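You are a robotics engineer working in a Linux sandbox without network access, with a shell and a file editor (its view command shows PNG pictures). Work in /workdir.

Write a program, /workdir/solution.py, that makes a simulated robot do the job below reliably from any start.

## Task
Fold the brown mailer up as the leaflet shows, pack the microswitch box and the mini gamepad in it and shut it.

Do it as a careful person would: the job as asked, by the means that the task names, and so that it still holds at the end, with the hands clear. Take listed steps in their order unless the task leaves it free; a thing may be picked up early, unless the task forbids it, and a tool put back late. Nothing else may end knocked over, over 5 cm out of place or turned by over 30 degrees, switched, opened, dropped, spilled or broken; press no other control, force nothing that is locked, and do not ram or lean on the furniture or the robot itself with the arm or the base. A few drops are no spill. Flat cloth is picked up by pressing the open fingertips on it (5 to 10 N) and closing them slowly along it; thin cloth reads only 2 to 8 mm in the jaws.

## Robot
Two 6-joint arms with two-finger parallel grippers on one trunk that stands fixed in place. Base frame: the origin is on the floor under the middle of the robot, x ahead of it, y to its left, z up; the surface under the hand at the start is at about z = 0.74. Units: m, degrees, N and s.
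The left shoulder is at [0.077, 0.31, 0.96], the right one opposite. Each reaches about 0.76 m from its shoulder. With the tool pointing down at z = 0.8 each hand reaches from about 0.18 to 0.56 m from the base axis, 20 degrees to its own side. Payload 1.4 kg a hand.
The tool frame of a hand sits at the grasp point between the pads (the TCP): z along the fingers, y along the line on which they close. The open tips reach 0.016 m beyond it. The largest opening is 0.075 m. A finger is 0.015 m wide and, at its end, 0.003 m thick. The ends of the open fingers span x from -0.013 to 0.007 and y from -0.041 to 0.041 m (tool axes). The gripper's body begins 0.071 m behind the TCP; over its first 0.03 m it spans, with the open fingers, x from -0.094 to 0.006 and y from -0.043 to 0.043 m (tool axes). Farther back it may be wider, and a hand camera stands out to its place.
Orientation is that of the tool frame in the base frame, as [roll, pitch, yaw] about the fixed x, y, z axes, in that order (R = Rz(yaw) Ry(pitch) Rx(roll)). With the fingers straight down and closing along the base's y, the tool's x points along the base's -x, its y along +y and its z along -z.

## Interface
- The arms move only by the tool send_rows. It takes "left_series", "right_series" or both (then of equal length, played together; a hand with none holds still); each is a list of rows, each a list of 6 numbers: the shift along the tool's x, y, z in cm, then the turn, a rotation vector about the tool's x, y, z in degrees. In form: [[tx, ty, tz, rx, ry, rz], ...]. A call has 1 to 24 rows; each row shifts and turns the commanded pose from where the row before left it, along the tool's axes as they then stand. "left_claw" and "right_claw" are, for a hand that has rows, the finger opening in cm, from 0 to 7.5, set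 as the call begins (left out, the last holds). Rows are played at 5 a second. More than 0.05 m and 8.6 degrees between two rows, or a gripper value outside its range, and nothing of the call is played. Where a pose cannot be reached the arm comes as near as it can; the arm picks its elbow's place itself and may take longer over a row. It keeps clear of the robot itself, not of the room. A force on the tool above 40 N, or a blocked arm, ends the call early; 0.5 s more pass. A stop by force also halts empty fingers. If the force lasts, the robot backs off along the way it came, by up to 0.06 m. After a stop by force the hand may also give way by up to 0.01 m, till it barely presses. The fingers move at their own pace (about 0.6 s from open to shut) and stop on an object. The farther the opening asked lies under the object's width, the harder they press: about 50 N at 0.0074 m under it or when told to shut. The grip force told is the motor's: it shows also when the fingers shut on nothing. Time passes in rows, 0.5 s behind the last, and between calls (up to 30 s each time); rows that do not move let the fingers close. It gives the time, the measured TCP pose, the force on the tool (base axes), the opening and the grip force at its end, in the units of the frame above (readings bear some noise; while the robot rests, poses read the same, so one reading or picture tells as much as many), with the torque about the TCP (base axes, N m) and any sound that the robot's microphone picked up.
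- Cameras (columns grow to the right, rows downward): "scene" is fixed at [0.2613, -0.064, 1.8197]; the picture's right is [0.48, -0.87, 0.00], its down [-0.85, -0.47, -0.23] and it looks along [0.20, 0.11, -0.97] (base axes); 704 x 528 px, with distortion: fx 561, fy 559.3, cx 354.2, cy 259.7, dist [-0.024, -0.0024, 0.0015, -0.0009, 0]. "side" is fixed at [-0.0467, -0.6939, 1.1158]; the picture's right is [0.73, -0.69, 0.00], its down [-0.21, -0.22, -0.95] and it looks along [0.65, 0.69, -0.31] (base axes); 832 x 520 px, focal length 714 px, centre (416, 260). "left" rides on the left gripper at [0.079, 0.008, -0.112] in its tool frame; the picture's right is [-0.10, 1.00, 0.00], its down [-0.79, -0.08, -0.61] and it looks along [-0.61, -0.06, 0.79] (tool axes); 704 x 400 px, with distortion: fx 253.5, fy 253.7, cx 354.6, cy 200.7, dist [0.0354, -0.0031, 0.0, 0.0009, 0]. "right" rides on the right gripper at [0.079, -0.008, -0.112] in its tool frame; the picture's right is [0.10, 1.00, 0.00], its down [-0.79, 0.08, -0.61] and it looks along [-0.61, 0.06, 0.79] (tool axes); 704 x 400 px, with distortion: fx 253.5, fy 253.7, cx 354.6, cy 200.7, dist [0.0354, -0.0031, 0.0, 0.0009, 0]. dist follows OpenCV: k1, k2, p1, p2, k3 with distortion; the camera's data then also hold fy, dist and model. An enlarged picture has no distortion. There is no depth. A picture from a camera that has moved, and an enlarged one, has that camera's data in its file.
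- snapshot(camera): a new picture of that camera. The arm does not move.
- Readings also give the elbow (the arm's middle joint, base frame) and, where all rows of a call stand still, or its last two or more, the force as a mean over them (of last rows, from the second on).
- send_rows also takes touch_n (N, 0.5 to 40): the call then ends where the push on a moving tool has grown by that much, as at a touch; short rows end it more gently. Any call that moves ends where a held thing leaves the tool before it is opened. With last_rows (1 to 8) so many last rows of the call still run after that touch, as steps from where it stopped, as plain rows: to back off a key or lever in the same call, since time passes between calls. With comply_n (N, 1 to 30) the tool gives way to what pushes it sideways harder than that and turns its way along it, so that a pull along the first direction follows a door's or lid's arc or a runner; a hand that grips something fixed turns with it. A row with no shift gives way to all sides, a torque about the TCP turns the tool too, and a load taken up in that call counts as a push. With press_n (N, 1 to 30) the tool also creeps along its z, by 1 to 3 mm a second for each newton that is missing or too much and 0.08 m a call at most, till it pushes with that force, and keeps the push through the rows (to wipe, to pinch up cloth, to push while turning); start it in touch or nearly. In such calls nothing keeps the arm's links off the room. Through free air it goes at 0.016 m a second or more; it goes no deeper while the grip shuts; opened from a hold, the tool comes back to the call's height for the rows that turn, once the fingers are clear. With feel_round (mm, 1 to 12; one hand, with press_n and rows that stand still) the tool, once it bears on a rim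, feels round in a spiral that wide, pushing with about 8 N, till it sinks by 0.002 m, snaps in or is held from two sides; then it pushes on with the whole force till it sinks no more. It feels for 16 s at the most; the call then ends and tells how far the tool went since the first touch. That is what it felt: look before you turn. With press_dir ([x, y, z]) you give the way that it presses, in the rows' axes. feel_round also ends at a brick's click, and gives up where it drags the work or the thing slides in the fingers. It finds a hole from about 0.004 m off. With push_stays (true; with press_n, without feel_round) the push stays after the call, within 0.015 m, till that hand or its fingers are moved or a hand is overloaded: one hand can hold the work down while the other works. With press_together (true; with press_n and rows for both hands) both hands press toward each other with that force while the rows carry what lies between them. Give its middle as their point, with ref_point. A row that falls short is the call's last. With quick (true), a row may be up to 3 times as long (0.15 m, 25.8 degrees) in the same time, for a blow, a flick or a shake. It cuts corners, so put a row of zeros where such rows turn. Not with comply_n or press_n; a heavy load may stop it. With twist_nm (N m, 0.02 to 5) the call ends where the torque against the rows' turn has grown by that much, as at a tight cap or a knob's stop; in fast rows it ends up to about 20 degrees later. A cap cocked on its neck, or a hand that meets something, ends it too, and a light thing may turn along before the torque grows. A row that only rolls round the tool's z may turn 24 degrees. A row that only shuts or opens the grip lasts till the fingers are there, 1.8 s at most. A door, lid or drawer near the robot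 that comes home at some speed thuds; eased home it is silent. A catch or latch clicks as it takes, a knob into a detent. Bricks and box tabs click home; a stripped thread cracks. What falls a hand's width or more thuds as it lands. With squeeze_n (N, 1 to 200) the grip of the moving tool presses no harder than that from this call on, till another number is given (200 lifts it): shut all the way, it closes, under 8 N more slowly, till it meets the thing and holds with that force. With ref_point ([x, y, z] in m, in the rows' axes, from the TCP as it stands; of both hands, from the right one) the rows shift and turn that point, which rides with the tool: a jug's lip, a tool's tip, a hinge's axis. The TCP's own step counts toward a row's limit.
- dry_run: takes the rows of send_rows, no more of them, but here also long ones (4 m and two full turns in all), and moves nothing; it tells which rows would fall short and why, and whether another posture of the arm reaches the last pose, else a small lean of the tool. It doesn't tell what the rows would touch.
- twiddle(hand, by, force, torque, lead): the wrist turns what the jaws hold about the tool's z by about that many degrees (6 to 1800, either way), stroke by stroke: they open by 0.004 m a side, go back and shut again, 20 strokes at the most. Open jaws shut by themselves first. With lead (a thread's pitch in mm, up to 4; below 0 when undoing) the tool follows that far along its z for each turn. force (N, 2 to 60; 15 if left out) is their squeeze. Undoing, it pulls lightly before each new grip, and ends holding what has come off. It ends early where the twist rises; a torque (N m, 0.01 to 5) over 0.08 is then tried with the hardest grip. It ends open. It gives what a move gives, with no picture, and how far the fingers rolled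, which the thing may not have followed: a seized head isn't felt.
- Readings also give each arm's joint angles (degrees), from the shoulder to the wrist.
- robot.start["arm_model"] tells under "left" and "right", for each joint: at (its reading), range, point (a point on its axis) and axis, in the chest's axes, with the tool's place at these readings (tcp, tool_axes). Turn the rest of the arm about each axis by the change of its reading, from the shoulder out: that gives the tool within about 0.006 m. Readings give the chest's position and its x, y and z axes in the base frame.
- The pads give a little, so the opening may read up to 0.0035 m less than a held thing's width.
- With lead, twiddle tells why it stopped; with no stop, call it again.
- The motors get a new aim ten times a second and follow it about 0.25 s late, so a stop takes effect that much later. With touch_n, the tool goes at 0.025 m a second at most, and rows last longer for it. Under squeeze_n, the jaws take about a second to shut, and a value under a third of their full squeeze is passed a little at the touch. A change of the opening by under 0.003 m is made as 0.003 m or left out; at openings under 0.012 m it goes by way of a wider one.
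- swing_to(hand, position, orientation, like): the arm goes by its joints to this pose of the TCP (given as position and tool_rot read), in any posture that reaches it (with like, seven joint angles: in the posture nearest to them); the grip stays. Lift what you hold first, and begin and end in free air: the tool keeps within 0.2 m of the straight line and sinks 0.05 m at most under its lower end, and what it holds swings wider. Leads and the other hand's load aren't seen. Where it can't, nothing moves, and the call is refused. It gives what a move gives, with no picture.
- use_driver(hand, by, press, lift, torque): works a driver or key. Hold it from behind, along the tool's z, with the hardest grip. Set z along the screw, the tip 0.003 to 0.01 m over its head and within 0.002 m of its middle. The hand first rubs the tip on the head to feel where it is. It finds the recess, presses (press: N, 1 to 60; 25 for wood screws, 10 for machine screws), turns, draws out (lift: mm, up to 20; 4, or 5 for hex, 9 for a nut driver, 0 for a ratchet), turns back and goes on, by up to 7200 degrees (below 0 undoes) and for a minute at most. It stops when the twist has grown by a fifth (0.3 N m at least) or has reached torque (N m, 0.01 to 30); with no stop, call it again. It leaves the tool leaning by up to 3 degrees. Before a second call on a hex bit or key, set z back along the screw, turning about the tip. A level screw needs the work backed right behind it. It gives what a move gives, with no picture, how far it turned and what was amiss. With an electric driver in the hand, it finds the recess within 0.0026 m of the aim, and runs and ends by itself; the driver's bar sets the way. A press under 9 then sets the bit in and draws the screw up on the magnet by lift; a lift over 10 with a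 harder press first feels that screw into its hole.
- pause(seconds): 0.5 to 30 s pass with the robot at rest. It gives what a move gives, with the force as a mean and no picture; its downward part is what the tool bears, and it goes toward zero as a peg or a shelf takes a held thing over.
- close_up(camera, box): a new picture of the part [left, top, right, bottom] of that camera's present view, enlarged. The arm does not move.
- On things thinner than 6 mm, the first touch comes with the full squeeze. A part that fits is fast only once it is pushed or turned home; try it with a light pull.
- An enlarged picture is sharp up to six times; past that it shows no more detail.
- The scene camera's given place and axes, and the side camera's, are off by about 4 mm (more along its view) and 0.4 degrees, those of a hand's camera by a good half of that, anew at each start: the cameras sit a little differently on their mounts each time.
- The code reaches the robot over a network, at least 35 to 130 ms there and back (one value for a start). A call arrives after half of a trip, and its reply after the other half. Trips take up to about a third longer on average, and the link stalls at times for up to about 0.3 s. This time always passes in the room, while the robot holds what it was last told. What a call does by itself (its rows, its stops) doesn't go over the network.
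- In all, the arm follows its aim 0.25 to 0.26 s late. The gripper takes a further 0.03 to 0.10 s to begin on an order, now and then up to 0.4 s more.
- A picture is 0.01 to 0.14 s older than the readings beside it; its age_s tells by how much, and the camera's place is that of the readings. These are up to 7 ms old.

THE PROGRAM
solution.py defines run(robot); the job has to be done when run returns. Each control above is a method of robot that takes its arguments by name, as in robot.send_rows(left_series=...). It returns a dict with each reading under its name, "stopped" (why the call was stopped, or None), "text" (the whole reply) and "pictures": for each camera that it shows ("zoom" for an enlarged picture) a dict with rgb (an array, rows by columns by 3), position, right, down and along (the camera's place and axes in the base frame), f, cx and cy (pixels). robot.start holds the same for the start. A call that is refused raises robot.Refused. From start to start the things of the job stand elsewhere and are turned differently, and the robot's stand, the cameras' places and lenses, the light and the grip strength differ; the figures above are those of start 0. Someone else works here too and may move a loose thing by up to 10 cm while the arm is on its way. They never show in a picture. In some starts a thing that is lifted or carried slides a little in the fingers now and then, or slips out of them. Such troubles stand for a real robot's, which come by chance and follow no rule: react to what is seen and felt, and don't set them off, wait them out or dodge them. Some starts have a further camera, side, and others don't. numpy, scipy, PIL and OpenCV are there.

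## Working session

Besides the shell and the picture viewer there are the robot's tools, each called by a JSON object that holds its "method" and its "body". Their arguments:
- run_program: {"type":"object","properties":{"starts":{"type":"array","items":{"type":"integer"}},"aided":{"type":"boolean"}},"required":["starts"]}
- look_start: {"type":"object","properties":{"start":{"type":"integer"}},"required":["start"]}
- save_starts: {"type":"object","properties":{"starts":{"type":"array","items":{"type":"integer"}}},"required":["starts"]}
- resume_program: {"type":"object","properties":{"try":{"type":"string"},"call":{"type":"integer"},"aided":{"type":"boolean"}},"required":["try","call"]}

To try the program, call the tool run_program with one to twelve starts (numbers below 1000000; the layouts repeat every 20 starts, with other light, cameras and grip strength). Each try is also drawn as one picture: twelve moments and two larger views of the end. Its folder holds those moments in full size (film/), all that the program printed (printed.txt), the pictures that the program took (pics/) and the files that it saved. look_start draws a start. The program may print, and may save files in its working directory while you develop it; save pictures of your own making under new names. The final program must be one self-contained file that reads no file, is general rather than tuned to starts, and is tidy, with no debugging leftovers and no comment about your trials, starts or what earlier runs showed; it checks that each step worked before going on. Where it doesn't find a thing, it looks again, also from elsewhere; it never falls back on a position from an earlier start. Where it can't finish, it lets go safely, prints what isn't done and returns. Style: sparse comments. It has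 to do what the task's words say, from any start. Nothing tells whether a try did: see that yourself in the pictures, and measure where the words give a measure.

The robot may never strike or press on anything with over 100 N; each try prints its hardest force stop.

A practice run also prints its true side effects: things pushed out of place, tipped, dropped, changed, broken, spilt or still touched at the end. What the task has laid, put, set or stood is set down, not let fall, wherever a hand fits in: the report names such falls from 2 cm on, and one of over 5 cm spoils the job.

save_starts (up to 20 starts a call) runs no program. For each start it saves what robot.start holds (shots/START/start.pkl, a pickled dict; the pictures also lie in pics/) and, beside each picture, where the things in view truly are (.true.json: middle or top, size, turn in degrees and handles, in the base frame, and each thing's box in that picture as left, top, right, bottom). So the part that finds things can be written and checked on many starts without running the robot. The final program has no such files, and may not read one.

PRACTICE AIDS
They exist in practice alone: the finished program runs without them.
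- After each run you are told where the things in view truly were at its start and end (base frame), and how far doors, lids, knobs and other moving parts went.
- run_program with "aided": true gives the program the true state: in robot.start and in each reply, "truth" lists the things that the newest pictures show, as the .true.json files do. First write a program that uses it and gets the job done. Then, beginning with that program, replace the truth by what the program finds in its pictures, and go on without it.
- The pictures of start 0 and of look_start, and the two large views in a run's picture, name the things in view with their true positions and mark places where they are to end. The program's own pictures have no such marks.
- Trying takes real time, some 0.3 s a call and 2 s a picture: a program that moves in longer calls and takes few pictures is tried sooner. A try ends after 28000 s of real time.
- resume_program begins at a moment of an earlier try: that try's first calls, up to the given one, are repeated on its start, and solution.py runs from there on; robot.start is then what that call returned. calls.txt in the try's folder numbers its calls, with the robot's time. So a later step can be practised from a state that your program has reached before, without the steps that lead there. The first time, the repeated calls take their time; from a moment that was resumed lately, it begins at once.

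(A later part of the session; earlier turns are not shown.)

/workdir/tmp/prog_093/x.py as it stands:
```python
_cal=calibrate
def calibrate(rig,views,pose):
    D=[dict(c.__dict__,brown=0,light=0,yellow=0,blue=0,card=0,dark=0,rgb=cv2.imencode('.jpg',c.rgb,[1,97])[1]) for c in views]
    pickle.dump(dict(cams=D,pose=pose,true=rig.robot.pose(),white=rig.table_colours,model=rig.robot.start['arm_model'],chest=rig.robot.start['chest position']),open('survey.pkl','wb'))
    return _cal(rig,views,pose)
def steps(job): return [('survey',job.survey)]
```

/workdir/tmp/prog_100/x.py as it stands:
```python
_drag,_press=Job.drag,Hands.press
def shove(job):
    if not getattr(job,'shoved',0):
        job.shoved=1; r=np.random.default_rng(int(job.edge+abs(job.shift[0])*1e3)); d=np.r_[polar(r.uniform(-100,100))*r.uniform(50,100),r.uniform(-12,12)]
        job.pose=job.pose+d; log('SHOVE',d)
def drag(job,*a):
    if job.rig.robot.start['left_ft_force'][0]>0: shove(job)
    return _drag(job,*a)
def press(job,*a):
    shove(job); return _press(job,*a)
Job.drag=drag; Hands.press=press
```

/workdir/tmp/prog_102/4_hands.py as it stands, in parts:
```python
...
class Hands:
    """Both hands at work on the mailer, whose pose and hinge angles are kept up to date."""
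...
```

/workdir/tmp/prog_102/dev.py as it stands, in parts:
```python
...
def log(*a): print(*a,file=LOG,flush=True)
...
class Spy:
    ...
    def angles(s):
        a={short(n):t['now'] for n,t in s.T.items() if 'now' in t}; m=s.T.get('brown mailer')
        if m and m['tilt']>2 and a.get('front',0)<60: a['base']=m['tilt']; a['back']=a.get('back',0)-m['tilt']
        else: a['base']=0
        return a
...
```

{"method": "resume_program", "body": {"try": "104_start210", "call": 236, "aided": true}}

```text
start 210: the program ran to its end; ended at 1422 s after 757 calls; force stops 1, the hardest at 40 N; side effects: none; picture: runs/105_start210/film.png
truly, at the start (base frame, m): brown mailer middle [0.365, 0.142, 0.741], turned -127.0 degrees; microswitch box middle [0.419, -0.221, 0.748], turned 107.0 degrees; brown mailer inside top [0.369, 0.139, 0.743], turned -127.0 degrees; mini gamepad middle [0.394, 0.476, 0.748], turned 165.0 degrees; brown mailer right inner wall middle [0.256, -0.005, 0.741], turned to -0.0 degrees (shut 90.0, open 0.0); brown mailer right wall top middle [0.275, 0.021, 0.741], turned to -0.0 degrees (shut 90.0, open 0.0); brown mailer right outer wall middle [0.294, 0.047, 0.741], turned to -0.0 degrees (shut 90.0, open 0.0); brown mailer right back ear middle [0.364, 0.008, 0.741], turned to 0.0 degrees (shut 90.0, open 0.0); brown mailer right front ear middle [0.237, 0.103, 0.741], turned to -0.0 degrees (shut 90.0, open 0.0); brown mailer right lid wing middle [0.435, -0.034, 0.741], turned to 0.0 degrees (shut 90.0, open 0.0); brown mailer back wall middle [0.43, 0.093, 0.741], turned to -0.0 degrees (shut 90.0, open 0.0); brown mailer front wall middle [0.301, 0.19, 0.741], turned to 0.0 degrees (shut 90.0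, open 0.0); brown mailer lid middle [0.494, 0.045, 0.741], turned to -0.0 degrees (shut 90.0, open 0.0); brown mailer tuck flap middle [0.554, 0.0, 0.741], turned to -0.0 degrees (shut 90.0, open 0.0); brown mailer left back ear middle [0.493, 0.18, 0.741], turned to 0.0 degrees (shut 90.0, open 0.0); brown mailer left outer wall middle [0.436, 0.236, 0.741], turned to -0.0 degrees (shut 90.0, open 0.0)
truly, at the end (base frame, m): brown mailer middle [0.461, -0.001, 0.741], turned -91.0 degrees; microswitch box middle [0.414, -0.33, 0.748], turned 108.0 degrees; brown mailer inside top [0.465, -0.001, 0.743], turned -91.0 degrees; mini gamepad middle [0.394, 0.476, 0.748], turned 165.0 degrees; brown mailer left inner wall middle [0.464, 0.182, 0.742], turned to -0.0 degrees (shut 90.0, open 0.0); brown mailer right inner wall middle [0.458, -0.184, 0.742], turned to -0.1 degrees (shut 90.0, open 0.0); brown mailer left wall top middle [0.463, 0.15, 0.742], turned to -0.0 degrees (shut 90.0, open 0.0); brown mailer left front ear middle [0.412, 0.089, 0.777], turned to 78.8 degrees (shut 90.0, open 0.0); brown mailer right wall top middle [0.459, -0.152, 0.742], turned to -0.1 degrees (shut 90.0, open 0.0); brown mailer right front ear middle [0.41, -0.087, 0.777], turned to 85.5 degrees (shut 90.0, open 0.0); brown mailer left outer wall middle [0.463, 0.117, 0.742], turned to 0.6 degrees (shut 90.0, open 0.0); brown mailer right outer wall middle [0.459, -0.119, 0.742], turned to 0.6 degrees (shut 90.0, open 0.0); brown mailer right lid wing middle [0.547, -0.101, 0.844], turned to 0.0 degrees (shut 90.0, open 0.0); brown mailer left lid wing middle [0.551, 0.096, 0.844], turned to -0.8 degrees (shut 90.0, open 0.0); brown mailer left back ear middle [0.5, 0.086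, 0.775], turned to 81.8 degrees (shut 90.0, open 0.0); brown mailer right back ear middle [0.498, -0.088, 0.775], turned to 85.8 degrees (shut 90.0, open 0.0)
truly, parts that move: brown mailer right inner wall turns from 90 (shut) to 0 (open) degrees: -0 at the start, -0.1 to -0 on the way, -0.1 at the end; brown mailer right wall top turns from 90 (shut) to 0 (open) degrees: -0 at the start, -0.1 to 0.3 on the way, -0.1 at the end; brown mailer right outer wall turns from 90 (shut) to 0 (open) degrees: -0 at the start, -0 to 1.1 on the way, 0.6 at the end; brown mailer right back ear turns from 90 (shut) to 0 (open) degrees: 0 at the start, -4.1 to 169.1 on the way, 85.8 at the end; brown mailer right front ear turns from 90 (shut) to 0 (open) degrees: -0 at the start, -0 to 168.8 on the way, 85.5 at the end; brown mailer right lid wing turns from 90 (shut) to 0 (open) degrees: 0 at the start, 0 to 0.1 on the way, 0 at the end; brown mailer back wall turns from 90 (shut) to 0 (open) degrees: -0 at the start, -0 to 137.8 on the way, 73.4 at the end; brown mailer front wall turns from 90 (shut) to 0 (open) degrees: 0 at the start, -1.8 to 92.8 on the way, 53.9 at the end
```

```bash
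cd /workdir; ls runs | tail -5; grep -E '^(VIS|MISHAP|ERR|end|INJECT|==)|see .*(pinch_ears|place_at)|>> ' runs/105_start210/log.txt | cut -c1-220 | head -150
```

```text
103_start209
103_start210
103_start211
104_start210
105_start210
  see 245 pinch_ears (416 -1 -91) back=80 q0.26 e(0 0 0) back/80
INJECT
MISHAP the left hand missed the card [('counted', 1905), ('pinch_ears', 1315), ('pinch', 993)]
== 277 fold_back_ear t383 
== 288 fold_front_ear t396 
  see 297 pinch_ears (417 0 -92) back=80 q0.26 e(-1 1 0) back/80
INJECT
MISHAP the left hand missed the card [('counted', 1905), ('pinch_ears', 1315), ('pinch', 993)]
== 329 fold_back_ear t462 
== 340 fold_front_ear t474 
  see 349 pinch_ears (422 -1 -93) back=79 q0.27 e(-1 2 0) back/80
INJECT
MISHAP the left hand missed the card [('counted', 1905), ('pinch_ears', 1315), ('pinch', 993)]
MISHAP the left hand missed the card [('counted', 1905), ('roll_side', 1746), ('insist', 1906)]
== 389 fold_back_ear t547 
  see 398 pinch_ears (428 -2 -94) back=79 q0.26 e(-1 1 0) back/80
INJECT
MISHAP the left hand missed the card [('counted', 1905), ('pinch_ears', 1315), ('pinch', 993)]
VIS! 419 recover (450 -15 -98) back=72 front=90 LFE=84 LBE=98 q0.29 e(-1 0 0) back/75 front/89 LFE/85 LBE/99
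VIS! 424 place_at (440 -7 -92) back=72 q0.30 e(-1 0 0) back/75
VIS! 433 pinch_ears (440 -8 -93) back=77 q0.26 e(0 1 0) back/80
INJECT
MISHAP the left hand missed the card [('counted', 1905), ('pinch_ears', 1315), ('pinch', 993)]
VIS! 454 recover (445 -9 -94) back=74 front=90 LFE=74 LBE=79 q0.29 e(-1 1 0) back/78 front/89 LFE/75 LBE/80
VIS! 465 fold_flap (445 -10 -94) back=56 LBE=99 q0.28 e(-1 0 0) back/60 LBE/100
== 465 fold_back_ear t664 
VIS! 476 fold_flap (445 -9 -94) back=57 LFE=96 q0.28 e(-1 1 0) back/60 LFE/96
== 476 fold_front_ear t677 
VIS! 481 place_at (435 -4 -91) back=58 q0.29 e(-1 0 0) back/61
VIS! 490 pinch_ears (435 -4 -92) back=77 q0.26 e(-2 1 0) back/80
INJECT
MISHAP the left hand missed the card [('counted', 1905), ('pinch_ears', 1315), ('pinch', 993)]
VIS! 511 recover (440 -5 -92) back=74 front=89 LFE=95 LBE=80 q0.29 e(0 1 0) back/77 front/89 LFE/96 LBE/81
MISHAP the left hand missed the card [('counted', 1905), ('roll_side', 1746), ('insist', 1906)]
VIS! 519 recover (440 -5 -92) back=74 RO=0 q0.29 e(-1 0 0) back/77 RO/1
VIS! 528 pinch_ears (440 -5 -92) back=77 q0.25 e(-1 1 0) back/80
INJECT
MISHAP the left hand missed the card [('counted', 1905), ('pinch_ears', 1315), ('pinch', 993)]
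VIS! 549 recover (441 -4 -92) back=75 front=90 LFE=90 LBE=81 q0.30 e(0 1 0) back/77 front/89 LFE/92 LBE/81
VIS! 558 pinch_ears (440 -5 -93) back=77 q0.25 e(-1 1 0) back/80
INJECT
   >> stopped in row 1 (left hand): the force on the tool passed its limit at 40 N (the readings are from after the stop); the commanded pose is now the measured one
MISHAP an arm was stopped on its way [('counted', 1905), ('pinch_ears', 1320), ('grip', 315)]
VIS! 589 recover (465 -8 -93) back=75 front=54 RFE=85 RBE=86 LFE=89 LBE=79 q0.33 e(-1 0 0) back/78 front/54 RFE/86 RBE/86 LFE/90 LBE/81
VIS! 596 hold_front (466 -8 -94) back=73 q0.29 e(-1 1 0) back/76
== 596 hold_front t851 
VIS! 607 fold_flap (465 -8 -94) back=57 LBE=101 q0.28 e(-1 1 0) back/61 LBE/101
== 607 fold_back_ear t870 
VIS! 612 place_at (434 -1 -91) back=58 q0.28 e(-1 0 0) back/61
VIS! 621 pinch_ears (434 -1 -91) back=77 q0.26 e(-1 2 0) back/80
INJECT
MISHAP the left hand missed the card [('counted', 1905), ('pinch_ears', 1315), ('pinch', 993)]
VIS! 642 recover (448 -10 -94) back=73 front=89 LFE=83 LBE=100 q0.28 e(-1 0 0) back/78 front/89 LFE/84 LBE/101
MISHAP the left hand missed the card [('counted', 1905), ('roll_side', 1746), ('insist', 1906)]
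VIS! 650 recover (448 -10 -94) back=73 RO=1 q0.27 e(-1 0 0) back/78 RO/1
VIS! 658 recover (448 -10 -94) back=73 q0.27 e(-1 0 0) back/78
VIS! 663 place_at (436 -5 -91) back=71 q0.27 e(-1 0 0) back/76
VIS! 672 pinch_ears (436 -5 -92) back=75 q0.25 e(-1 1 0) back/79
INJECT
MISHAP the left hand missed the card [('counted', 1905), ('pinch_ears', 1315), ('pinch', 993)]
VIS! 693 recover (442 -8 -93) back=56 front=89 LFE=75 LBE=81 q0.28 e(0 1 0) back/60 front/89 LFE/77 LBE/82
VIS! 704 fold_flap (442 -8 -93) back=56 LFE=96 q0.28 e(-1 1 0) back/60 LFE/98
== 704 fold_front_ear t1001 
VIS! 713 pinch_ears (442 -8 -93) back=75 q0.24 e(-2 1 0) back/79
INJECT
MISHAP the left hand missed the card [('counted', 1905), ('pinch_ears', 1315), ('pinch', 993)]
VIS! 734 recover (442 -7 -93) back=55 front=89 LFE=90 LBE=85 q0.28 e(0 1 0) back/60 front/89 LFE/91 LBE/86
VIS! 743 pinch_ears (442 -7 -93) back=75 q0.24 e(-1 1 0) back/79
INJECT
MISHAP the left hand missed the card [('counted', 1905), ('pinch_ears', 1315), ('pinch', 993)]
VIS! 764 recover (443 -6 -93) back=61 front=89 LFE=88 LBE=81 q0.29 e(-1 1 0) back/66 front/89 LFE/90 LBE/82
MISHAP the left hand missed the card [('counted', 1905), ('roll_side', 1746), ('insist', 1906)]
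VIS! 772 recover (444 -6 -93) back=61 RO=0 q0.28 e(-1 1 0) back/66 RO/1
VIS! 777 place_at (435 -4 -91) back=62 q0.28 e(-1 0 0) back/66
VIS! 786 pinch_ears (434 -4 -91) back=75 q0.25 e(-1 0 0) back/79
INJECT
MISHAP the left hand missed the card [('counted', 1905), ('pinch_ears', 1315), ('pinch', 993)]
VIS! 807 recover (436 -3 -91) back=65 front=89 LFE=81 LBE=81 q0.30 e(-1 1 0) back/70 front/89 LFE/82 LBE/82
VIS! 816 pinch_ears (436 -3 -91) back=75 q0.25 e(-1 1 0) back/79
INJECT
MISHAP the left hand missed the card [('counted', 1905), ('pinch_ears', 1315), ('pinch', 993)]
VIS! 837 recover (437 -3 -91) back=72 front=90 LFE=77 LBE=81 q0.30 e(0 0 0) back/77 front/89 LFE/78 LBE/82
VIS! 848 fold_flap (436 -2 -91) back=72 LFE=97 q0.29 e(0 0 0) back/77 LFE/98
== 848 fold_front_ear t1209 
VIS! 857 pinch_ears (436 -3 -92) back=75 q0.24 e(-2 1 0) back/79
INJECT
MISHAP the left hand missed the card [('counted', 1905), ('pinch_ears', 1315), ('pinch', 993)]
VIS! 878 recover (438 -1 -92) back=56 front=90 LFE=97 LBE=82 q0.29 e(-1 1 0) back/60 front/89 LFE/98 LBE/82
MISHAP the left hand missed the card [('counted', 1905), ('roll_side', 1746), ('insist', 1906)]
VIS! 886 recover (438 -1 -91) back=56 RO=-0 q0.29 e(-1 0 0) back/60 RO/0
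VIS! 895 pinch_ears (437 -1 -91) back=75 q0.24 e(-1 1 0) back/79
INJECT
MISHAP the left hand missed the card [('counted', 1905), ('pinch_ears', 1315), ('pinch', 993)]
VIS! 916 recover (438 0 -92) back=56 front=90 LFE=93 LBE=83 q0.29 e(-1 0 0) back/60 front/89 LFE/94 LBE/84
VIS! 925 pinch_ears (438 0 -92) back=75 q0.25 e(-1 0 0) back/79
INJECT
MISHAP the left hand missed the card [('counted', 1905), ('pinch_ears', 1315), ('pinch', 993)]
VIS! 946 recover (441 -1 -92) back=72 front=89 LFE=92 LBE=94 q0.27 e(-1 1 0) back/78 front/89 LFE/94 LBE/94
VIS! 955 pinch_ears (441 -1 -93) back=74 q0.24 e(-1 1 0) back/79
INJECT
MISHAP the left hand missed the card [('counted', 1905), ('pinch_ears', 1315), ('pinch', 993)]
VIS! 976 recover (444 -2 -94) back=68 front=90 LFE=77 LBE=82 q0.28 e(0 0 0) back/73 front/89 LFE/79 LBE/82
MISHAP the left hand missed the card [('counted', 1905), ('roll_side', 1746), ('insist', 1906)]
VIS! 984 recover (445 -3 -93) back=68 RO=0 q0.28 e(-1 0 0) back/73 RO/1
ERR Failed('the left hand missed the card') [('<lambda>', 1910), ('carry_out', 1789), ('roll_sides', 1753), ('bring', 1011), ('insist', 1906), ('insist', 1008)]
end back=73 front=54 LBE=82 LFE=79 LO=1 LW=-1 lid=-7 RBE=86 RFE=86 RO=1 |461 -1 -91
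```

```bash
cd /workdir; cat prog/y.py; sed -n 200,420p prog/5_job.py
```

```text
_go=Hands.go
def go(job,hand,*way,**k):
    f=sys._getframe(1)
    if f.f_code.co_name=='pinch_ears' and hand=='left' and f.f_locals['least']>84.6 and not hasattr(job,'did'):
        if len(way)==2: log('INJECT'); _go(job,hand,way[0].beside(16,0,30))
        if job.rig.width('left')>10: way=[w._replace(point=w.point+[16,0,0]) for w in way]
    if f.f_code.co_name=='pinch_ears' and f.f_locals['least']<84.6: job.did=1
    _go(job,hand,*way,**k)
Hands.go=go
            self.bear_down(13)
            self.look()

    def hold_front(self, hand):
        """Take the mailer by its front wall and keep that upright, then free the other hand."""
        s, lean = SIDE[hand], 0 if self.holder else max(0, 86 - self.angle('front'))
        upright = Touch((s * 40, -50, 34), tool(s * 90, s * 90, 36))
        touch = upright.leaning_out(-BACK, lean)
        self.fly(hand, *[upright.beside(s * x, 0, z).leaning_out(-BACK, lean) for x, z in ((50, 56), (20, 36))],
                 touch, claw=35)
        self.pinch(hand)
        if lean > 5:
            self.go(hand, *[upright.leaning_out(-BACK, a).pushing(0, 0, -10) for a in np.linspace(lean, 0, 4)])
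        self.go(hand, Touch(self.tip(hand), upright.R).pushing(0, 0, -13), step=6)
        if self.holder:
            self.let_go()
        self.attach(hand, upright.R)
        self.angles['front'] = 89
        self.look()

    def held_by(self, hand):
        self.insist(lambda: self.holder == hand, self.hold_front, hand, hinges=('front',))

    def fold_flap(self, hand, name, touch, top, approach, leave, linger=0):
        """Push an ear or a wing round well past square, as the card springs about half way back."""
        self.held_by(OTHER[hand])
        s, start = SIDE[hand], self.angle(name)
        first = touch(start, 0)
        normal = fold({**self.angles, name: start})[name][0][:, 2]
        first = first.beside(*(-11 * normal))
        self.fly(hand, *[first.beside(s * x, y, z) for x, y, z in approach], first, claw=0)
        for angles in np.array_split(np.linspace(start, top, 9), 4):
            self.go(hand, *[touch(a, 1) for a in angles], trim=.3)
        if linger:
            self.go(hand, touch(top, 1.6))
            self.rig.wait(linger)
        self.fly(hand, *[touch(a, 0) for a in np.linspace(top - 20, .38 * top, 5)], step=15)
        self.fly(hand, *[touch(.38 * top, 0).beside(s * x, y, z) for x, y, z in leave])
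        self.rest(hand)
        self.angles[name] = .54 * top
        self.look(name)

    def fold_back_ear(self, hand):
        s, name = SIDE[hand], f'{hand} back ear'
        table = ((0, -30, 60, 58, 40, self.angle('back')), (45, -30, 60, 58, 36, 86), (90, -15, 40, 52, 33, 86),
                 (125, 0, 15, 50, 33, 78), (160, 0, 0, 55, 33, 64), (180, 0, 0, 55, 33, 58))

        def touch(angle, share):
            heading, toward, lean, radius, back = blend(table, angle)
            return contact(name, {'back': back, name: angle}, (s * (EAR_X + radius), BACK + 22),
                           tool(s * heading, s * toward, lean), 45 * share)

        self.fold_flap(hand, name, touch, 176, ((45, 0, 70), (35, 0, 5)), ((30, 0, 20), (60, -30, 70)))

    def fold_front_ear(self, hand):
        s, name = SIDE[hand], f'{hand} front ear'

        def touch(angle, share):
            R = about_x(np.interp(angle, (110, 170), (0, -18))) @ tool(s * 90, s * 90, 40)
            return contact(name, {'front': 90, name: angle}, (s * (EAR_X + 34), -BACK - 28), R, 45 * share)

        self.fold_flap(hand, name, touch, 172, ((20, 0, 70),), ((30, -10, 10), (80, 0, 40)))

    def draw_back_up(self, hand):
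        """Pinch a back ear and turn it down, which stands the back wall up; it then springs back only a little."""
        s, name = SIDE[hand], f'{hand} back ear'
        ear = min(self.angle(name), 90)

        def touch(back):
            point = on(name, {'back': back, name: ear}, (s * (EAR_X + 24), BACK + 35))
            return Touch(point, about_x(back - 90) @ about_z(s * (90 - ear)) @ tool(0, 0, 45))

        first = touch(self.angle('back'))
        self.fly(hand, first.beside(*(-85 * first.R[:, 2])), first.beside(*(-45 * first.R[:, 2])), claw=26)
        self.fly(hand, first, step=15)
        self.pinch(hand)
        self.go(hand, *[touch(a) for a in np.linspace(self.angle('back'), 101, 5)], step=6)
        self.rig.wait(10)
        self.rig.grip(hand, 25)

    def pinch_ears(self, hand):
        """Take both ears of one side in one grip, so that one hand keeps the front and back walls upright.

        The front wall is leaned out as far as the back wall sags; both rise as the grip goes down to the floor.
        """
        holder, y, extra = OTHER[hand], 6, 1.5
        for least in (84.8, 84.4, 84, 84):
            self.fold_ears()
            self.held_by(holder)
            self.place_at(420, SQUARE)
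            self.draw_back_up(hand)
            self.look('back')
            seat, drop = Touch((SIDE[hand] * (EAR_X + 1), y, 7), tool(0, 0, 32)), 89 - self.angle('back') + extra
            hold = self.hold.pushing(0, 0, -10)
            self.go(holder, hold.leaning_out(-BACK, 1.1 * drop), step=6)
            self.go(hand, seat.beside(0, 0, 24), seat.beside(0, 0, 12), trim=.7)
            self.go(hand, seat.beside(0, 0, -2).pushing(0, 0, -5), step=5)
            seat = seat.beside(0, 0, np.clip(self.tip(hand)[2] - 8, -4, 5))
            first = seat.leaning_out(BACK, drop)
            self.go(hand, first, trim=.7)
            self.go(hand, first, trim=.5)
            self.go(hand, first)
            self.pinch(hand)
            shares = (.75, .5, .25, 0, 0)
            ears = [seat.leaning_out(BACK, u * drop).pushing(0, 0, -14 * min(1, 1.5 - u)) for u in shares]
            self.together({hand: ears, holder: [hold.leaning_out(-BACK, 1.1 * u * drop - 1) for u in shares]}, 6)
            self.go(holder, self.hold, step=12)
            self.rig.grip(holder, 30)
            self.angles.update(front=88, back=88)
            self.look('front', 'back')
            front, back = self.angle('front'), self.angle('back')
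            if min(front, back) > least and back < 92:
                self.let_go()
                return self.attach(hand, seat.R)
            y, extra = (y - 2.5, extra) if front < 82 else (y + (back < 83) * 2, extra + np.clip(88.5 - back, -2, 1))
            self.pinch(holder)
            self.bear_down(13)
            self.go(hand, Touch(self.tip(hand), seat.R))
            self.rig.grip(hand, 25)
            self.fly(hand, *[seat.beside(*at) for at in ((0, 0, 16), (0, -5, 60), (SIDE[hand] * 110, -20, 85))], step=12)
            self.rest(hand)
            self.angles.update(front=89, back=78)
            self.look('back', *EARS[hand])
        raise Failed('the front and back walls could not be held upright')

    def roll(self, hand):
        """Raise a side wall and roll it over the ears, ending with the jaws astride it."""
        s, holder = SIDE[hand], self.holder
        outer, top, inner = (f'{hand} {name}' for name in ('outer', 'top', 'inner'))

        def leaning(aside, ahead):
            return turn([0, s * aside, 0]) @ tool(0, 0, ahead)

        def touch(raised, rolled, reach, aside, ahead, width, force, y=-12):
            t = contact(inner, {outer: raised, top: rolled / 2, inner: rolled / 2}, (s * (INNER_X + reach), y),
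                        leaning(aside, ahead), 1, width, np.array([-s, 0, 0]))
            return t.pushing(*force * unit(t.force))

        low = Touch((s * 235, -30, 15), leaning(52, 0))
        self.fly(hand, low.beside(0, 0, 45), low, claw=0)
        self.go(holder, self.hold.pushing(0, 0, -4), self.hold.beside(0, 0, 42), step=10)
        self.go(hand, low.beside(-s * 38, 0, 0))
        self.go(hand, *[touch(a, 0, 44, 48, 0, 0, 1.5, -30) for a in (12, 20)])
        self.go(holder, self.hold.pushing(0, 0, -4), self.hold.pushing(0, 0, -16), step=10)
        self.go(hand, *[touch(a, 0, 44, 48, a / 3, 0, 1.8, a / 4 - 30) for a in (25, 35, 45, 60)], step=10)
        self.angles.update({outer: 55, top: 8, inner: 7})
        self.look(outer)
        if self.angle(outer) < 30:
            self.angles.update({top: 0, inner: 0})
            raise Failed(f'the {hand} side wall slipped off the finger')
        self.go(hand, touch(68, 0, 28, 42, 24, 0, 2), touch(72, 0, 15, 35, 28, 0, 2), step=10)
        self.rig.grip(hand, 45)
        for stage in (((88, 8, 30, 33, 3), (90, 25, 34, 30, 4), (90, 45, 36, 25, 4)),
                      ((90, 70, 38, 22, 5), (90, 90, 38, 20, 5)), ((90, 105, 38, 15, 5), (90, 120, 38, 10, 5))):
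            self.go(hand, *[touch(*row[:4], 30, 45, row[4]) for row in stage])
        wall = Touch((s * 85, -12, 22), leaning(0, 30))
        self.go(hand, *[wall.beside(-s * 17, 0, z).pushing(0, 0, -2) for z in (13, 0)])
        self.go(hand, *[wall.beside(-s * 10, 0, 0)] * 2, claw=30)

    def seat(self, hand):
        """Squeeze the rolled wall and tip the grip inward, so that the inner pad draws the tab down into its slot."""
        s, clicks = SIDE[hand], self.rig.clicks
        wall = Touch((s * 85, -7, 30), tool(0, 0, 42), ZERO, np.array([0, 0, 5.]))
        self.go(hand, wall.beside(-s * 10, 0, 0))
        for push in (13, 18, 10):
            self.go(hand, *[wall.pushing(0, 0, -2)] * 3, step=4, claw=8)
            for tilt in (0, 5, 10, 13, 17):
                if tilt < 15 or self.rig.clicks == clicks:
                    tilted = Touch(self.tip(hand, wall.at), turn([0, -s * tilt, 0]) @ wall.R, ZERO, wall.at)
                    self.go(hand, tilted.pushing(0, 0, -push))
            self.go(hand, wall, step=12)
            self.go(hand, wall, wall, claw=30)
            if self.rig.clicks > clicks:
                break
        else:
            self.rig.grip(hand, 60)
        self.fly(hand, wall.beside(0, -12, 58), wall.beside(s * 95, -12, 78), step=20)
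        self.rest(hand)
        rolled = {f'{hand} outer': 90, f'{hand} top': 81, f'{hand} inner': 98}
        self.angles.update(rolled)
        self.look(f'{hand} outer', 'back')
        if self.angle(f'{hand} outer') > (62 if self.rig.clicks > clicks else 78):
            self.angles.update({**rolled, **dict.fromkeys(EARS[hand], 90)})

    def press_top(self, hand):
        """Push a rolled wall's top down flat, which drives its tab home."""
        s = SIDE[hand]
        if self.holder:
            self.let_go()
            self.look()
        top = Touch((s * 82, -10, 62), tool(s * 90, 0, 8))
        aside = top.beside(s * 100, -15, 60)
        self.fly(hand, aside, top.beside(0, 0, 35), claw=0)
        self.go(hand, top.beside(0, 0, 10), trim=.8)
        self.go(hand, top.pushing(0, 0, -5), step=4)
        if abs(self.tip(hand)[2] - 63) > 7:
            raise Failed(f'the finger missed the {hand} side wall')
        self.go(hand, *[top.pushing(0, 0, -13)] * 3, step=5)
        self.go(hand, top, top.beside(0, 0, 20), step=10)
        self.fly(hand, aside)
        self.rest(hand)
        self.angles.update({f'{hand} top': 89, f'{hand} inner': 90.5})
        self.look()

    def pick(self, thing):
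        """Grip a thing across its width, as upright as the arm's reach allows, looking at it again on the way down."""
        rig, pose, hand = self.rig, self.find(thing), self.sides[thing]

        def over(z, grasp):
            return rig.arms[hand].command(np.array([*pose[:2], TABLE + z]), about_z(pose[2]) @ grasp)

        def ease(grasp):
            command = over(90, grasp)
            return min(command.margin, 8) - abs(command.roll) / 50 - 150 * (1 + grasp[2, 2])

        def still_there(height):
            rig.move({hand: [over(height, grasp)] * 2}, claws={hand: 75}, squeeze_n=200)
            score, seen = spot_thing(rig.picture(hand), thing, thing in self.fallen)
            log('   pick',height,'%.2f'%score,seen-pose)
            if score < (.25 if np.linalg.norm(seen[:2] - pose[:2]) < 10 else SURE):
                seen = self.find(thing)
```

```bash
cd /workdir; cat > prog/y.py <<'EOF'
_look=Hands.look
def look(job,*names,**k):
    f=sys._getframe(1)
    r=_look(job,*names,**k)
    if f.f_code.co_name=='pinch_ears' and names==('front','back') and not hasattr(job,'did'):
        job.did=1; log('INJECT'); job.angles['back']=82.5
    return r
Hands.look=look
EOF
grep -n "def look" prog/*.py; grep -n "look" prog/x.py | head; cat mk.py; ls runs/103_start207 runs/103_start207/film | head -40; ls runs/103_start207/pics | tail -12
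```

```text
prog/4_hands.py:92:    def look(self, *hinges):
prog/y.py:2:def look(job,*names,**k):
import sys,glob,base64,pickle,subprocess,os
# mk.py extra[,extra..]|- [run call] [until=step]   -> solution.py
A=[a for a in sys.argv[1:] if '=' not in a]; O=dict(a.split('=') for a in sys.argv[1:] if '=' in a); st=''
if len(A)>1:
    d=glob.glob('runs/%03d_start%s'%(int(A[1].split(':')[0]),(A[1]+':*').split(':')[1]))[0]; st=base64.b64encode(open(f'{d}/ck_{A[2]}.pkl','rb').read()).decode(); print(os.path.basename(d),'call',A[2])
s='\n\n'.join(open(f).read() for f in sorted(glob.glob('prog/[1-9]_*.py')))
if A[0]=='-': s=''.join(l for l in s.splitlines(True) if not l.lstrip().startswith('log('))
if A[0]!='-': s+='\n\n'+''.join(open(f'prog/{n}.py').read() for n in ['dev']+A[0].split(','))+f'\nUNTIL={O.get("until")!r}\nSTATE="{st}"\n'
open('solution.py','w').write(s)
subprocess.run(['python3','-c',"import runpy; runpy.run_path('/workdir/solution.py')"],cwd='/tmp')
runs/103_start207:
calls.txt
film
film.png
pics
printed.txt
solution.py

runs/103_start207/film:
00_0s.png
01_21s.png
02_57s.png
03_94s.png
04_141s.png
05_206s.png
06_326s.png
07_449s.png
08_531s.png
09_593s.png
10_696s.png
11_773s.png
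560_zoom.json
560_zoom.png
561_left.json
561_left.png
562_right.json
562_right.png
568_zoom.json
568_zoom.png
569_left.json
569_left.png
570_right.json
570_right.png
```

```bash
cd /workdir; cat prog/4_hands.py; sed -n 1,200p prog/5_job.py
```

```text
EARS = {hand: (f'{hand} front ear', f'{hand} back ear') for hand in HANDS}
LOOKOUTS = (300, 360, 960), (330, 220, 950), (300, 470, 940)


class Hands:
    """Both hands at work on the mailer, whose pose and hinge angles are kept up to date."""

    def __init__(self, robot):
        self.rig = Rig(robot)
        self.pose, self.angles = None, {}
        self.bias = dict.fromkeys(HANDS, ZERO)
        self.holder = self.hold = self.anchor = self.load = None
        self.loaded, self.fallen = set(), set()

    def angle(self, name):
        return self.angles.get(name, 0)

    def command(self, hand, touch, pose=None):
        pose = self.pose if pose is None else pose
        Q = about_z(pose[2])
        point = placed(pose, touch.point + self.bias[hand])
        return self.rig.arms[hand].command(point, Q @ touch.R, Q @ touch.force, touch.at)

    def tip(self, hand, at=TIP):
        return (self.rig.tip(hand, at) - placed(self.pose, ZERO)) @ about_z(self.pose[2])

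    def here(self, hand):
        return Touch(self.tip(hand), about_z(self.pose[2]).T @ self.rig.pose(hand)[1])

    def together(self, ways, step=8, trim=0, **options):
        """Follow each hand's touches. With `trim`, that share of the last miss is made up for in later moves."""
        self.rig.move({h: [self.command(h, touch) for touch in way] for h, way in ways.items()}, step, **options)
        self.follow()
        for hand, way in ways.items():
            bias = self.bias[hand] + trim * (way[-1].point - self.tip(hand, way[-1].at))
            self.bias[hand] = bias * min(1, 25 / (np.linalg.norm(bias) + 1e-9))
            (self.loaded.add if way[-1].force.any() else self.loaded.discard)(hand)

    def go(self, hand, *way, step=8, claw=None, trim=0):
        self.together({hand: way}, step, trim, claws=None if claw is None else {hand: claw})

    def fly(self, hand, *way, step=30, claw=None):
        self.bias[hand] = ZERO
        self.go(hand, *way, step=step, claw=claw)

    def rest(self, *hands):
        """Hover beside the mailer, out of the scene camera's way, with the hand's camera on it."""
        square, z = [*self.pose[:2], SQUARE], 200 if self.angle('lid') > 25 else 135
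        self.bias.update(dict.fromkeys(hands, ZERO))
        self.loaded -= set(hands)
        places = {h: Touch((SIDE[h] * 225, -50, z), tool(SIDE[h] * 90, SIDE[h] * 90, 35)) for h in hands}
        self.rig.move({h: [self.command(h, place, square)] for h, place in places.items()})

    def station(self, hands, x=300, y=360, z=960):
        self.rig.move({h: [self.rig.arms[h].command(np.array([x, -SIDE[h] * y, z]), DOWN)] for h in hands},
                      claws=dict.fromkeys(hands, 75))

    def press(self, hand, spot, R, force, high):
        """Pin the flat card to the table under a fingertip."""
        touch = Touch((*spot, 4), R)
        self.fly(hand, touch.beside(0, 0, high), touch.beside(0, 0, 8), claw=0)
        self.go(hand, touch.pushing(0, 0, -6), step=4)
        touch = Touch(self.tip(hand), R)
        self.together({hand: [touch.pushing(*force)]}, 5, swing=3)
        return touch

    def attach(self, hand, R):
        """From now on the mailer goes where this hand takes it."""
        self.holder, self.hold = hand, Touch(self.tip(hand), R)
        self.bias[hand] = ZERO
        foot, (p, R) = self.hold.point * [1, 1, 0], self.rig.pose(hand)
        self.anchor = foot, R.T @ (placed(self.pose, foot) - p), self.pose[2] - bearing(R[:, 1])

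    def follow(self):
        if self.holder:
            if self.rig.width(self.holder) < .8:
                raise Failed('the mailer slipped from the hand')
            (p, R), (foot, at, yaw) = self.rig.pose(self.holder), self.anchor
            yaw = wrap(yaw + bearing(R[:, 1]))
            self.pose = np.array([*(p + R @ at - about_z(yaw) @ foot)[:2], yaw])

    def bear_down(self, force, step=6):
        self.go(self.holder, self.hold.pushing(0, 0, -force), step=step)

    def let_go(self):
        hand, hold, self.holder = self.holder, self.hold, None
        self.go(hand, hold, step=12)
        self.rig.grip(hand, 30)
        self.fly(hand, hold.beside(0, -10, 55), hold.beside(SIDE[hand] * 110, -20, 85), step=20)
        self.rest(hand)

    def look(self, *hinges):
        """Measure the mailer's pose and these hinge angles."""
        cams = [self.rig.picture('scene', placed(self.pose, (0, 40, 40)), 560)]
        cams += [self.rig.picture(h) for h in HANDS if not (self.load and self.load.hand == h)]
        spreads = {'back': 3} if self.angle('back') > 45 > self.angle('left outer') else {}
        spreads.update(dict.fromkeys(hinges, 18))
        loaded = self.loaded | {self.holder} - {None}
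        quality, pose, angles = measure(cams, self.pose, self.angles, spreads, loaded)
        if quality < (.02 if loaded else .1):
            raise Failed('the mailer does not look as it should')
        self.pose, self.angles = pose, angles
        if self.holder:
            self.attach(self.holder, self.hold.R)
        return cams

    def viewpoints(self):
        """The hands as they stand, and then the free ones at one lookout after the other."""
        yield
        for lookout in LOOKOUTS:
            with suppress(Failed):
                self.station([h for h in HANDS if h != self.holder], *lookout)
            yield

    def find(self, thing):
        """Where a thing lies on the table."""
        for _ in self.viewpoints():
            for name in ('scene', *HANDS):
                score, pose = spot_thing(self.rig.picture(name), thing, thing in self.fallen)
                if score > SURE:
                    return pose
        raise Failed(f'the {thing.name} is not to be seen')

    def still_held(self):
        """Press the held mailer to the table, and tell whether the fingers still have it where they took it."""
        if not self.pinching(self.holder):
            return False
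        try:
            self.bear_down(13)
        except Failed:
            return False
        return self.tip(self.holder)[2] < self.hold.point[2] + 14

    def back_off(self):
        """After a move that went wrong, draw back the hands that do not hold the mailer."""
        for hand in HANDS:
            self.rig.settle(hand)
        if self.holder and not self.still_held():
            self.rig.settle(self.holder)
            self.holder = None
        for hand in [hand for hand in HANDS[::-1] if hand != self.holder]:
            here = self.here(hand)
            away = here.beside(*(-45 * here.R[:, 2]))
            way = [away, here.beside(0, 0, 45), away.beside(SIDE[hand] * 50, 0, 25)]
            self.rig.grip(hand, min(self.rig.width(hand) + 12, 75), squeeze_n=200)
            if abs(here.point[0]) < 200 or here.point[2] < 60:
                self.bias[hand] = ZERO
                for options in (way[:2], way[2:]):
                    for touch in [touch for touch in options if self.rig.can(hand, self.command(hand, touch))][:1]:
                        self.fly(hand, touch, step=15)
            try:
                self.rest(hand)
            except Failed:
                self.rig.settle(hand)

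    def recover(self, *hinges):
        holder = self.holder
        self.back_off()
        sprung = ('front', 'back', *EARS[holder]) if self.holder != holder else ()
        for _ in self.viewpoints():
            with suppress(Failed):
                return self.look(*sprung, *hinges)
        raise Failed('the mailer is not to be seen')

    def pinching(self, hand):
        return .8 < self.rig.width(hand) < 7

    def pinch(self, hand):
        self.rig.grip(hand, 0, squeeze_n=200)
        if not self.pinching(hand):
            raise Failed(f'the {hand} hand missed the card')

    def insist(self, done, step, *args, hinges=(), tries=3):
        """Repeat a step until `done` holds; after a mishap, back off and look at these hinges first."""
        reason = 'the card would not go where it should'
        for _ in range(tries):
            if done():
                return
            try:
                step(*args)
            except Failed as mishap:
                reason = str(mishap)
                log('MISHAP',mishap,[(f.name,f.lineno) for f in traceback.extract_tb(sys.exc_info()[2])][1:4])
                self.recover(*hinges)
        if not done():
            raise Failed(reason)

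    def bring(self, hinge, least, step, *args, also=(), tries=3):
        self.insist(lambda: self.angle(hinge) >= least, step, *args, hinges=(*also, hinge), tries=tries)
Load = namedtuple('Load', 'thing hand R place')
FRONT, REAR = np.array([0, -1, 0]), np.array([0, 1, 0])
GRASPS = [about_z(flip) @ turn([roll, pitch, 0]) @ DOWN
          for flip in (0, 180) for roll in (0, -7, 7) for pitch in (0, -20, 20)]
FRONT_EDGE = Touch((36, -118, 0), tool(90, 0, 10), ZERO, jaw(tool(90, 0, 10), 30, FRONT))


def swing(x, R, at, angle, radius, inward=0, onward=0, z=0):
    """A touch on the base and front wall while they are tipped up about the back crease."""
    c, s = polar(angle)
    force = np.array([0, inward * c + onward * s, onward * c - inward * s])
    return Touch(np.array([x, BACK - radius * c, z + radius * s]), R, force, at)


def under_edge(angle, *force):
    R = tool(90, 79, 30)
    return swing(38, R, jaw(R, 9, REAR, 0, 3), angle, 162, *force)


class Job(Hands):
    def __init__(self, robot):
        super().__init__(robot)
        self.edge, self.sides, self.cleared, self.packed = None, {}, set(), set()
        self.surveys = 0

    def find_blank(self):
        self.station(HANDS)
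        for _ in self.viewpoints():
            for name in ('scene', *HANDS):
                score, pose = spot_blank(self.rig.picture(name))
                if score > .6:
                    return pose
        raise Failed('the mailer is not to be seen')

    def survey(self):
        """Find the flat blank, and calibrate arms and cameras on its outline; from higher up if done again."""
        rig, pose, higher = self.rig, self.find_blank(), 45 * self.surveys
        self.surveys += 1
        views = [rig.raw_picture('scene', placed(pose, (0, 70, 0)), 520)]
        for x, y, z, heading, toward, lean in ((325, 230, 884, 30, 0, 0), (305, 190, 866, 10, 45, 30),
                                               (385, 260, 847, 50, 90, 35), (445, 280, 885, 100, 90, 15),
                                               (425, 180, 865, 130, 20, 20)):
            rig.move({h: [rig.arms[h].command(np.array([x, -s * y, z + higher]),
                                              about_z(SQUARE) @ tool(s * heading, s * toward, lean))] * 2
                      for h, s in SIDE.items()})
            views += [rig.raw_picture(h) for h in HANDS]
        self.station(HANDS)
        self.pose = calibrate(rig, views, pose)

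    def drag(self, goal):
        """Slide the blank toward `goal` under two fingertips, which trail their wrists so as not to jam."""
        rig = self.rig
        goal = np.array([*goal[:2], self.pose[2] + np.clip(wrap(goal[2] - self.pose[2]), -45, 45)])
        ahead = max(375, self.edge + 100) - (self.pose[0] + goal[0]) / 2
        raised = ['base'] if self.angle('base') > 3 else []
        row = (80 if raised else np.clip(80 * round(ahead / 80), -80, 80)) + 14 * ramp(self.pose[0] - goal[0], 0, 40)
        spots = {h: np.array([s * 108, row, 4]) for h, s in SIDE.items()}
        ways = {h: unit(placed(goal, spot) - placed(self.pose, spot)) for h, spot in spots.items()}

        def reach(hand, point, force=ZERO):
            R = turn(np.cross(ways[hand], [0, 0, -13])) @ about_z(SQUARE) @ tool(SIDE[hand] * 40, SIDE[hand] * 90, 12)
            return rig.arms[hand].command(point, R, force)

        rig.move({h: [reach(h, placed(self.pose, spots[h] + [0, 0, z])) for z in (100, 12)] for h in HANDS},
                 claws=dict.fromkeys(HANDS, 0))
        rig.move({h: [reach(h, placed(self.pose, spots[h]), (0, 0, -7))] for h in HANDS}, 4)
        self.loaded = set(HANDS)
        for _ in range(6):
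            miss = goal - self.pose
            stop = self.pose + miss / max(1, *abs(miss) / (45, 45, 15))
            to = {h: placed(stop, self.tip(h)) for h in HANDS}
            log('   slip',*[self.tip(h)-spots[h] for h in HANDS])
            if (np.all(abs(miss) < (3, 8, 2.5)) or max((to[h] - rig.tip(h)) @ ways[h] for h in HANDS) < 2
                    or max(abs(self.tip(h) - spots[h]).max() for h in HANDS) > 20):
                break
            pull = {h: 3 * unit(to[h] - rig.tip(h)) for h in HANDS}
            for _ in range(4):
                rig.move({h: [reach(h, to[h], pull[h] - [0, 0, 7])] for h in HANDS}, 8)
                gaps = {h: (to[h] - rig.tip(h)) * [1, 1, 0] for h in HANDS}
                log('   tips',*gaps.values(),[rig.last[h+'_ft_force'] for h in HANDS])
                if max(gaps[h] @ ways[h] for h in HANDS) < 2:
                    break
                pull = {h: pull[h] + np.clip(.25 * gaps[h], -2, 2) for h in HANDS}
            self.pose = stop
            self.look(*raised)
        for z, step in ((0, 6), (90, 30)):
            rig.move({h: [reach(h, rig.tip(h) + [0, 0, z])] for h in HANDS}, step)
        self.rest(*HANDS)
        self.look(*raised)

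    def lift_edge(self, push):
        """Take the front edge up by the friction of one finger pad, which leaves the back crease a little bent."""
        edge, R, at = FRONT_EDGE, FRONT_EDGE.R, FRONT_EDGE.at
        self.fly('right', edge.beside(0, -2, 40), edge.beside(0, 0, 10))
        self.go('right', edge.pushing(0, 0, -3), step=4)
        z = self.tip('right', at)[2]
        self.go('right', edge.beside(0, 10, z).pushing(0, 5, -2), step=4)
        radius = BACK - self.tip('right', at)[1]
        way = [swing(36, R, at, a, radius, push, onward, z)
               for a, onward in ((0, -1), (10, 1.5), (20, 2.2), (30, 2.2), (36, 2.2))]
        self.go('right', *(way if self.rig.can('right', self.command('right', way[-1])) else way[:-1]))
        self.angles.update(base=32, front=6)
        self.look('base')
        lifted = self.angle('base') > 18
        if lifted:
            self.go('right', *[swing(36, R, at, a, radius, inward, onward, z)
                               for a, inward, onward in ((30, 5, 1), (20, 2, 0), (20, -3, 0))], step=15)
        self.angles.update(base=6 * lifted, front=0)
        return lifted

    def tip_base(self, pushes):
        """Pin the back wall, and tip the base up until it stays clear of the table."""
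        self.lay_square()
        self.fly('right', FRONT_EDGE.beside(0, 0, 70), claw=30)
        pin = self.press('left', (-20, 100), tool(-90, -94, 41), (1, -2, -15), 66)
        if self.angle('base') > 4 or self.lift_edge(next(pushes)):
            start = self.angle('base')
            self.fly('right', under_edge(start + 16).beside(0, -18, 0), claw=0)
            self.fly('right', under_edge(start).beside(0, -8, 0), step=12)
            self.go('right', *[under_edge(a, 4.5, min(2.2, (a - start) / 10))
                               for a in np.linspace(start, 75, 7)], step=12)
            self.go('right', *[under_edge(a, 2, 1) for a in (65, 50, 40)], under_edge(35).beside(0, -40, 0), step=15)
            self.angles['base'] = 29
        self.rest('right')
        self.fly('left', pin, pin.beside(0, 0, 70), pin.beside(-150, -40, 130), step=20)
        self.rest('left')
        self.look('base')

    def crease_back(self):
        """Pin the lid and lay the base right over, so that the back crease comes to rest near square."""
        R, pin = tool(90, 60, 30), Touch((-40, 243, 4), tool(-90, -80, 38))
        edge, face = jaw(R, 9, REAR, 0, 3), jaw(R, 4, REAR)

        def handy():
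            return (np.all(abs(self.pose[1:] - (0, SQUARE)) < (45, 18))
                    and self.command('left', pin.beside(0, 8, 35).pushing(0, -1, -12)).margin > 20)

        self.insist(handy, self.drag, (max(340, self.edge + 62), 0, SQUARE + 7), hinges=('base',), tries=4)
        self.fly('left', pin.beside(-110, -73, 126))
        pin = self.press('left', pin.point[:2], pin.R, (0, -1, -12), 35)
        if self.angle('base') < 15:
            self.look('base')
            if abs(self.tip('left') - pin.point).max() > 12:
                raise Failed('the blank slid from under the finger')
        start = self.angle('base') - 2.5
        self.fly('right', swing(45, R, edge, start, 162).beside(20, -20, 40), claw=0)
        self.go('right', swing(45, R, edge, start, 162).beside(0, -10, 0),
                *[swing(45, R, edge, a, 162, 3, a / 35) for a in (40, 50, 65, 80) if a > start], step=12)
        self.go('right', *[swing(45, R, face, a, r, 0, force) for a, r, force in
                           ((92, 146, 2.4), (105, 140, 2.4), (115, 122, 2.9), (124, 100, 3.5), (132, 88, 4))], step=12)
        self.go('right', *[swing(45, R, face, a, 88, -2, force) for a, force in ((138, 5), (143, 7))])
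        self.rig.wait(8)
        clear = swing(45, R, face, 65, 150)
        self.go('right', *[swing(45, R, face, a, r, 0, force) for a, r, force in
                           ((135, 88, 4), (122, 105, 2), (110, 130, 1), (95, 146, .5), (80, 146, 0))],
                clear, clear.beside(60, -25, 20), step=15)
        self.fly('left', pin, pin.beside(0, 0, 30), pin.beside(-150, -70, 150), pin.beside(-200, -220, 170), step=20)
        self.rest(*HANDS)
        self.angles['base'] = 80
        self.look('base')

    def stand_walls(self):
        """Pinch the front wall and bring the base down: the front wall folds up and the back wall rises.

        The blank is first drawn nearer, in case its far end has slid under something.
        """
        start, R = self.angle('base'), tool(-90, -90, 36)

        def grasp(radius, angle, beyond=0):
            Q = about_x(90 - angle)
            return Touch(swing(-40, R, TIP, angle, radius, z=1.5).point + Q @ [0, 0, beyond], Q @ R)

        def lowered(angle):
            Q = about_x((90 - start) * angle / start)
            return Touch(grasp(103, angle).point + Q @ [0, 0, 24] + FRONT * 30 * angle / start, Q @ R).pushing(0, 0, -6)

        self.fly('left', grasp(205, start).beside(-110, -10, 0), grasp(205, start), grasp(175, start), claw=45)
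        self.fly('left', grasp(127, start), step=20)
        self.pinch('left')
        self.go('left', grasp(127, start).beside(0, -30, 0),
                *[lowered(a) for a in np.linspace(start, 0, 9)[1:]], step=10)
        self.angles.update(base=0, front=89, back=start - 11)
        self.attach('left', R)
        self.bear_down(13)
        self.look('back')

    def slide(self, goal):
        """Slide the held mailer along the table."""
        start, touch = self.pose, self.hold.pushing(0, 0, -2)
        way = [self.command(self.holder, touch, start + u * (np.array(goal) - start)) for u in (0, .25, .5, .75, 1, 1)]
        self.rig.move({self.holder: way}, 15, 4)
        self.follow()

    def place_at(self, x, yaw):
        """Bring the mailer before the robot and turn it to `yaw`, unless it is about there."""
        if np.any(abs(self.pose - (x + 5, 0, yaw)) > (18, 25, 6)):
            if not self.holder:
                self.held_by('left')
            self.slide((x, 0, yaw))
            self.bear_down(13)
```

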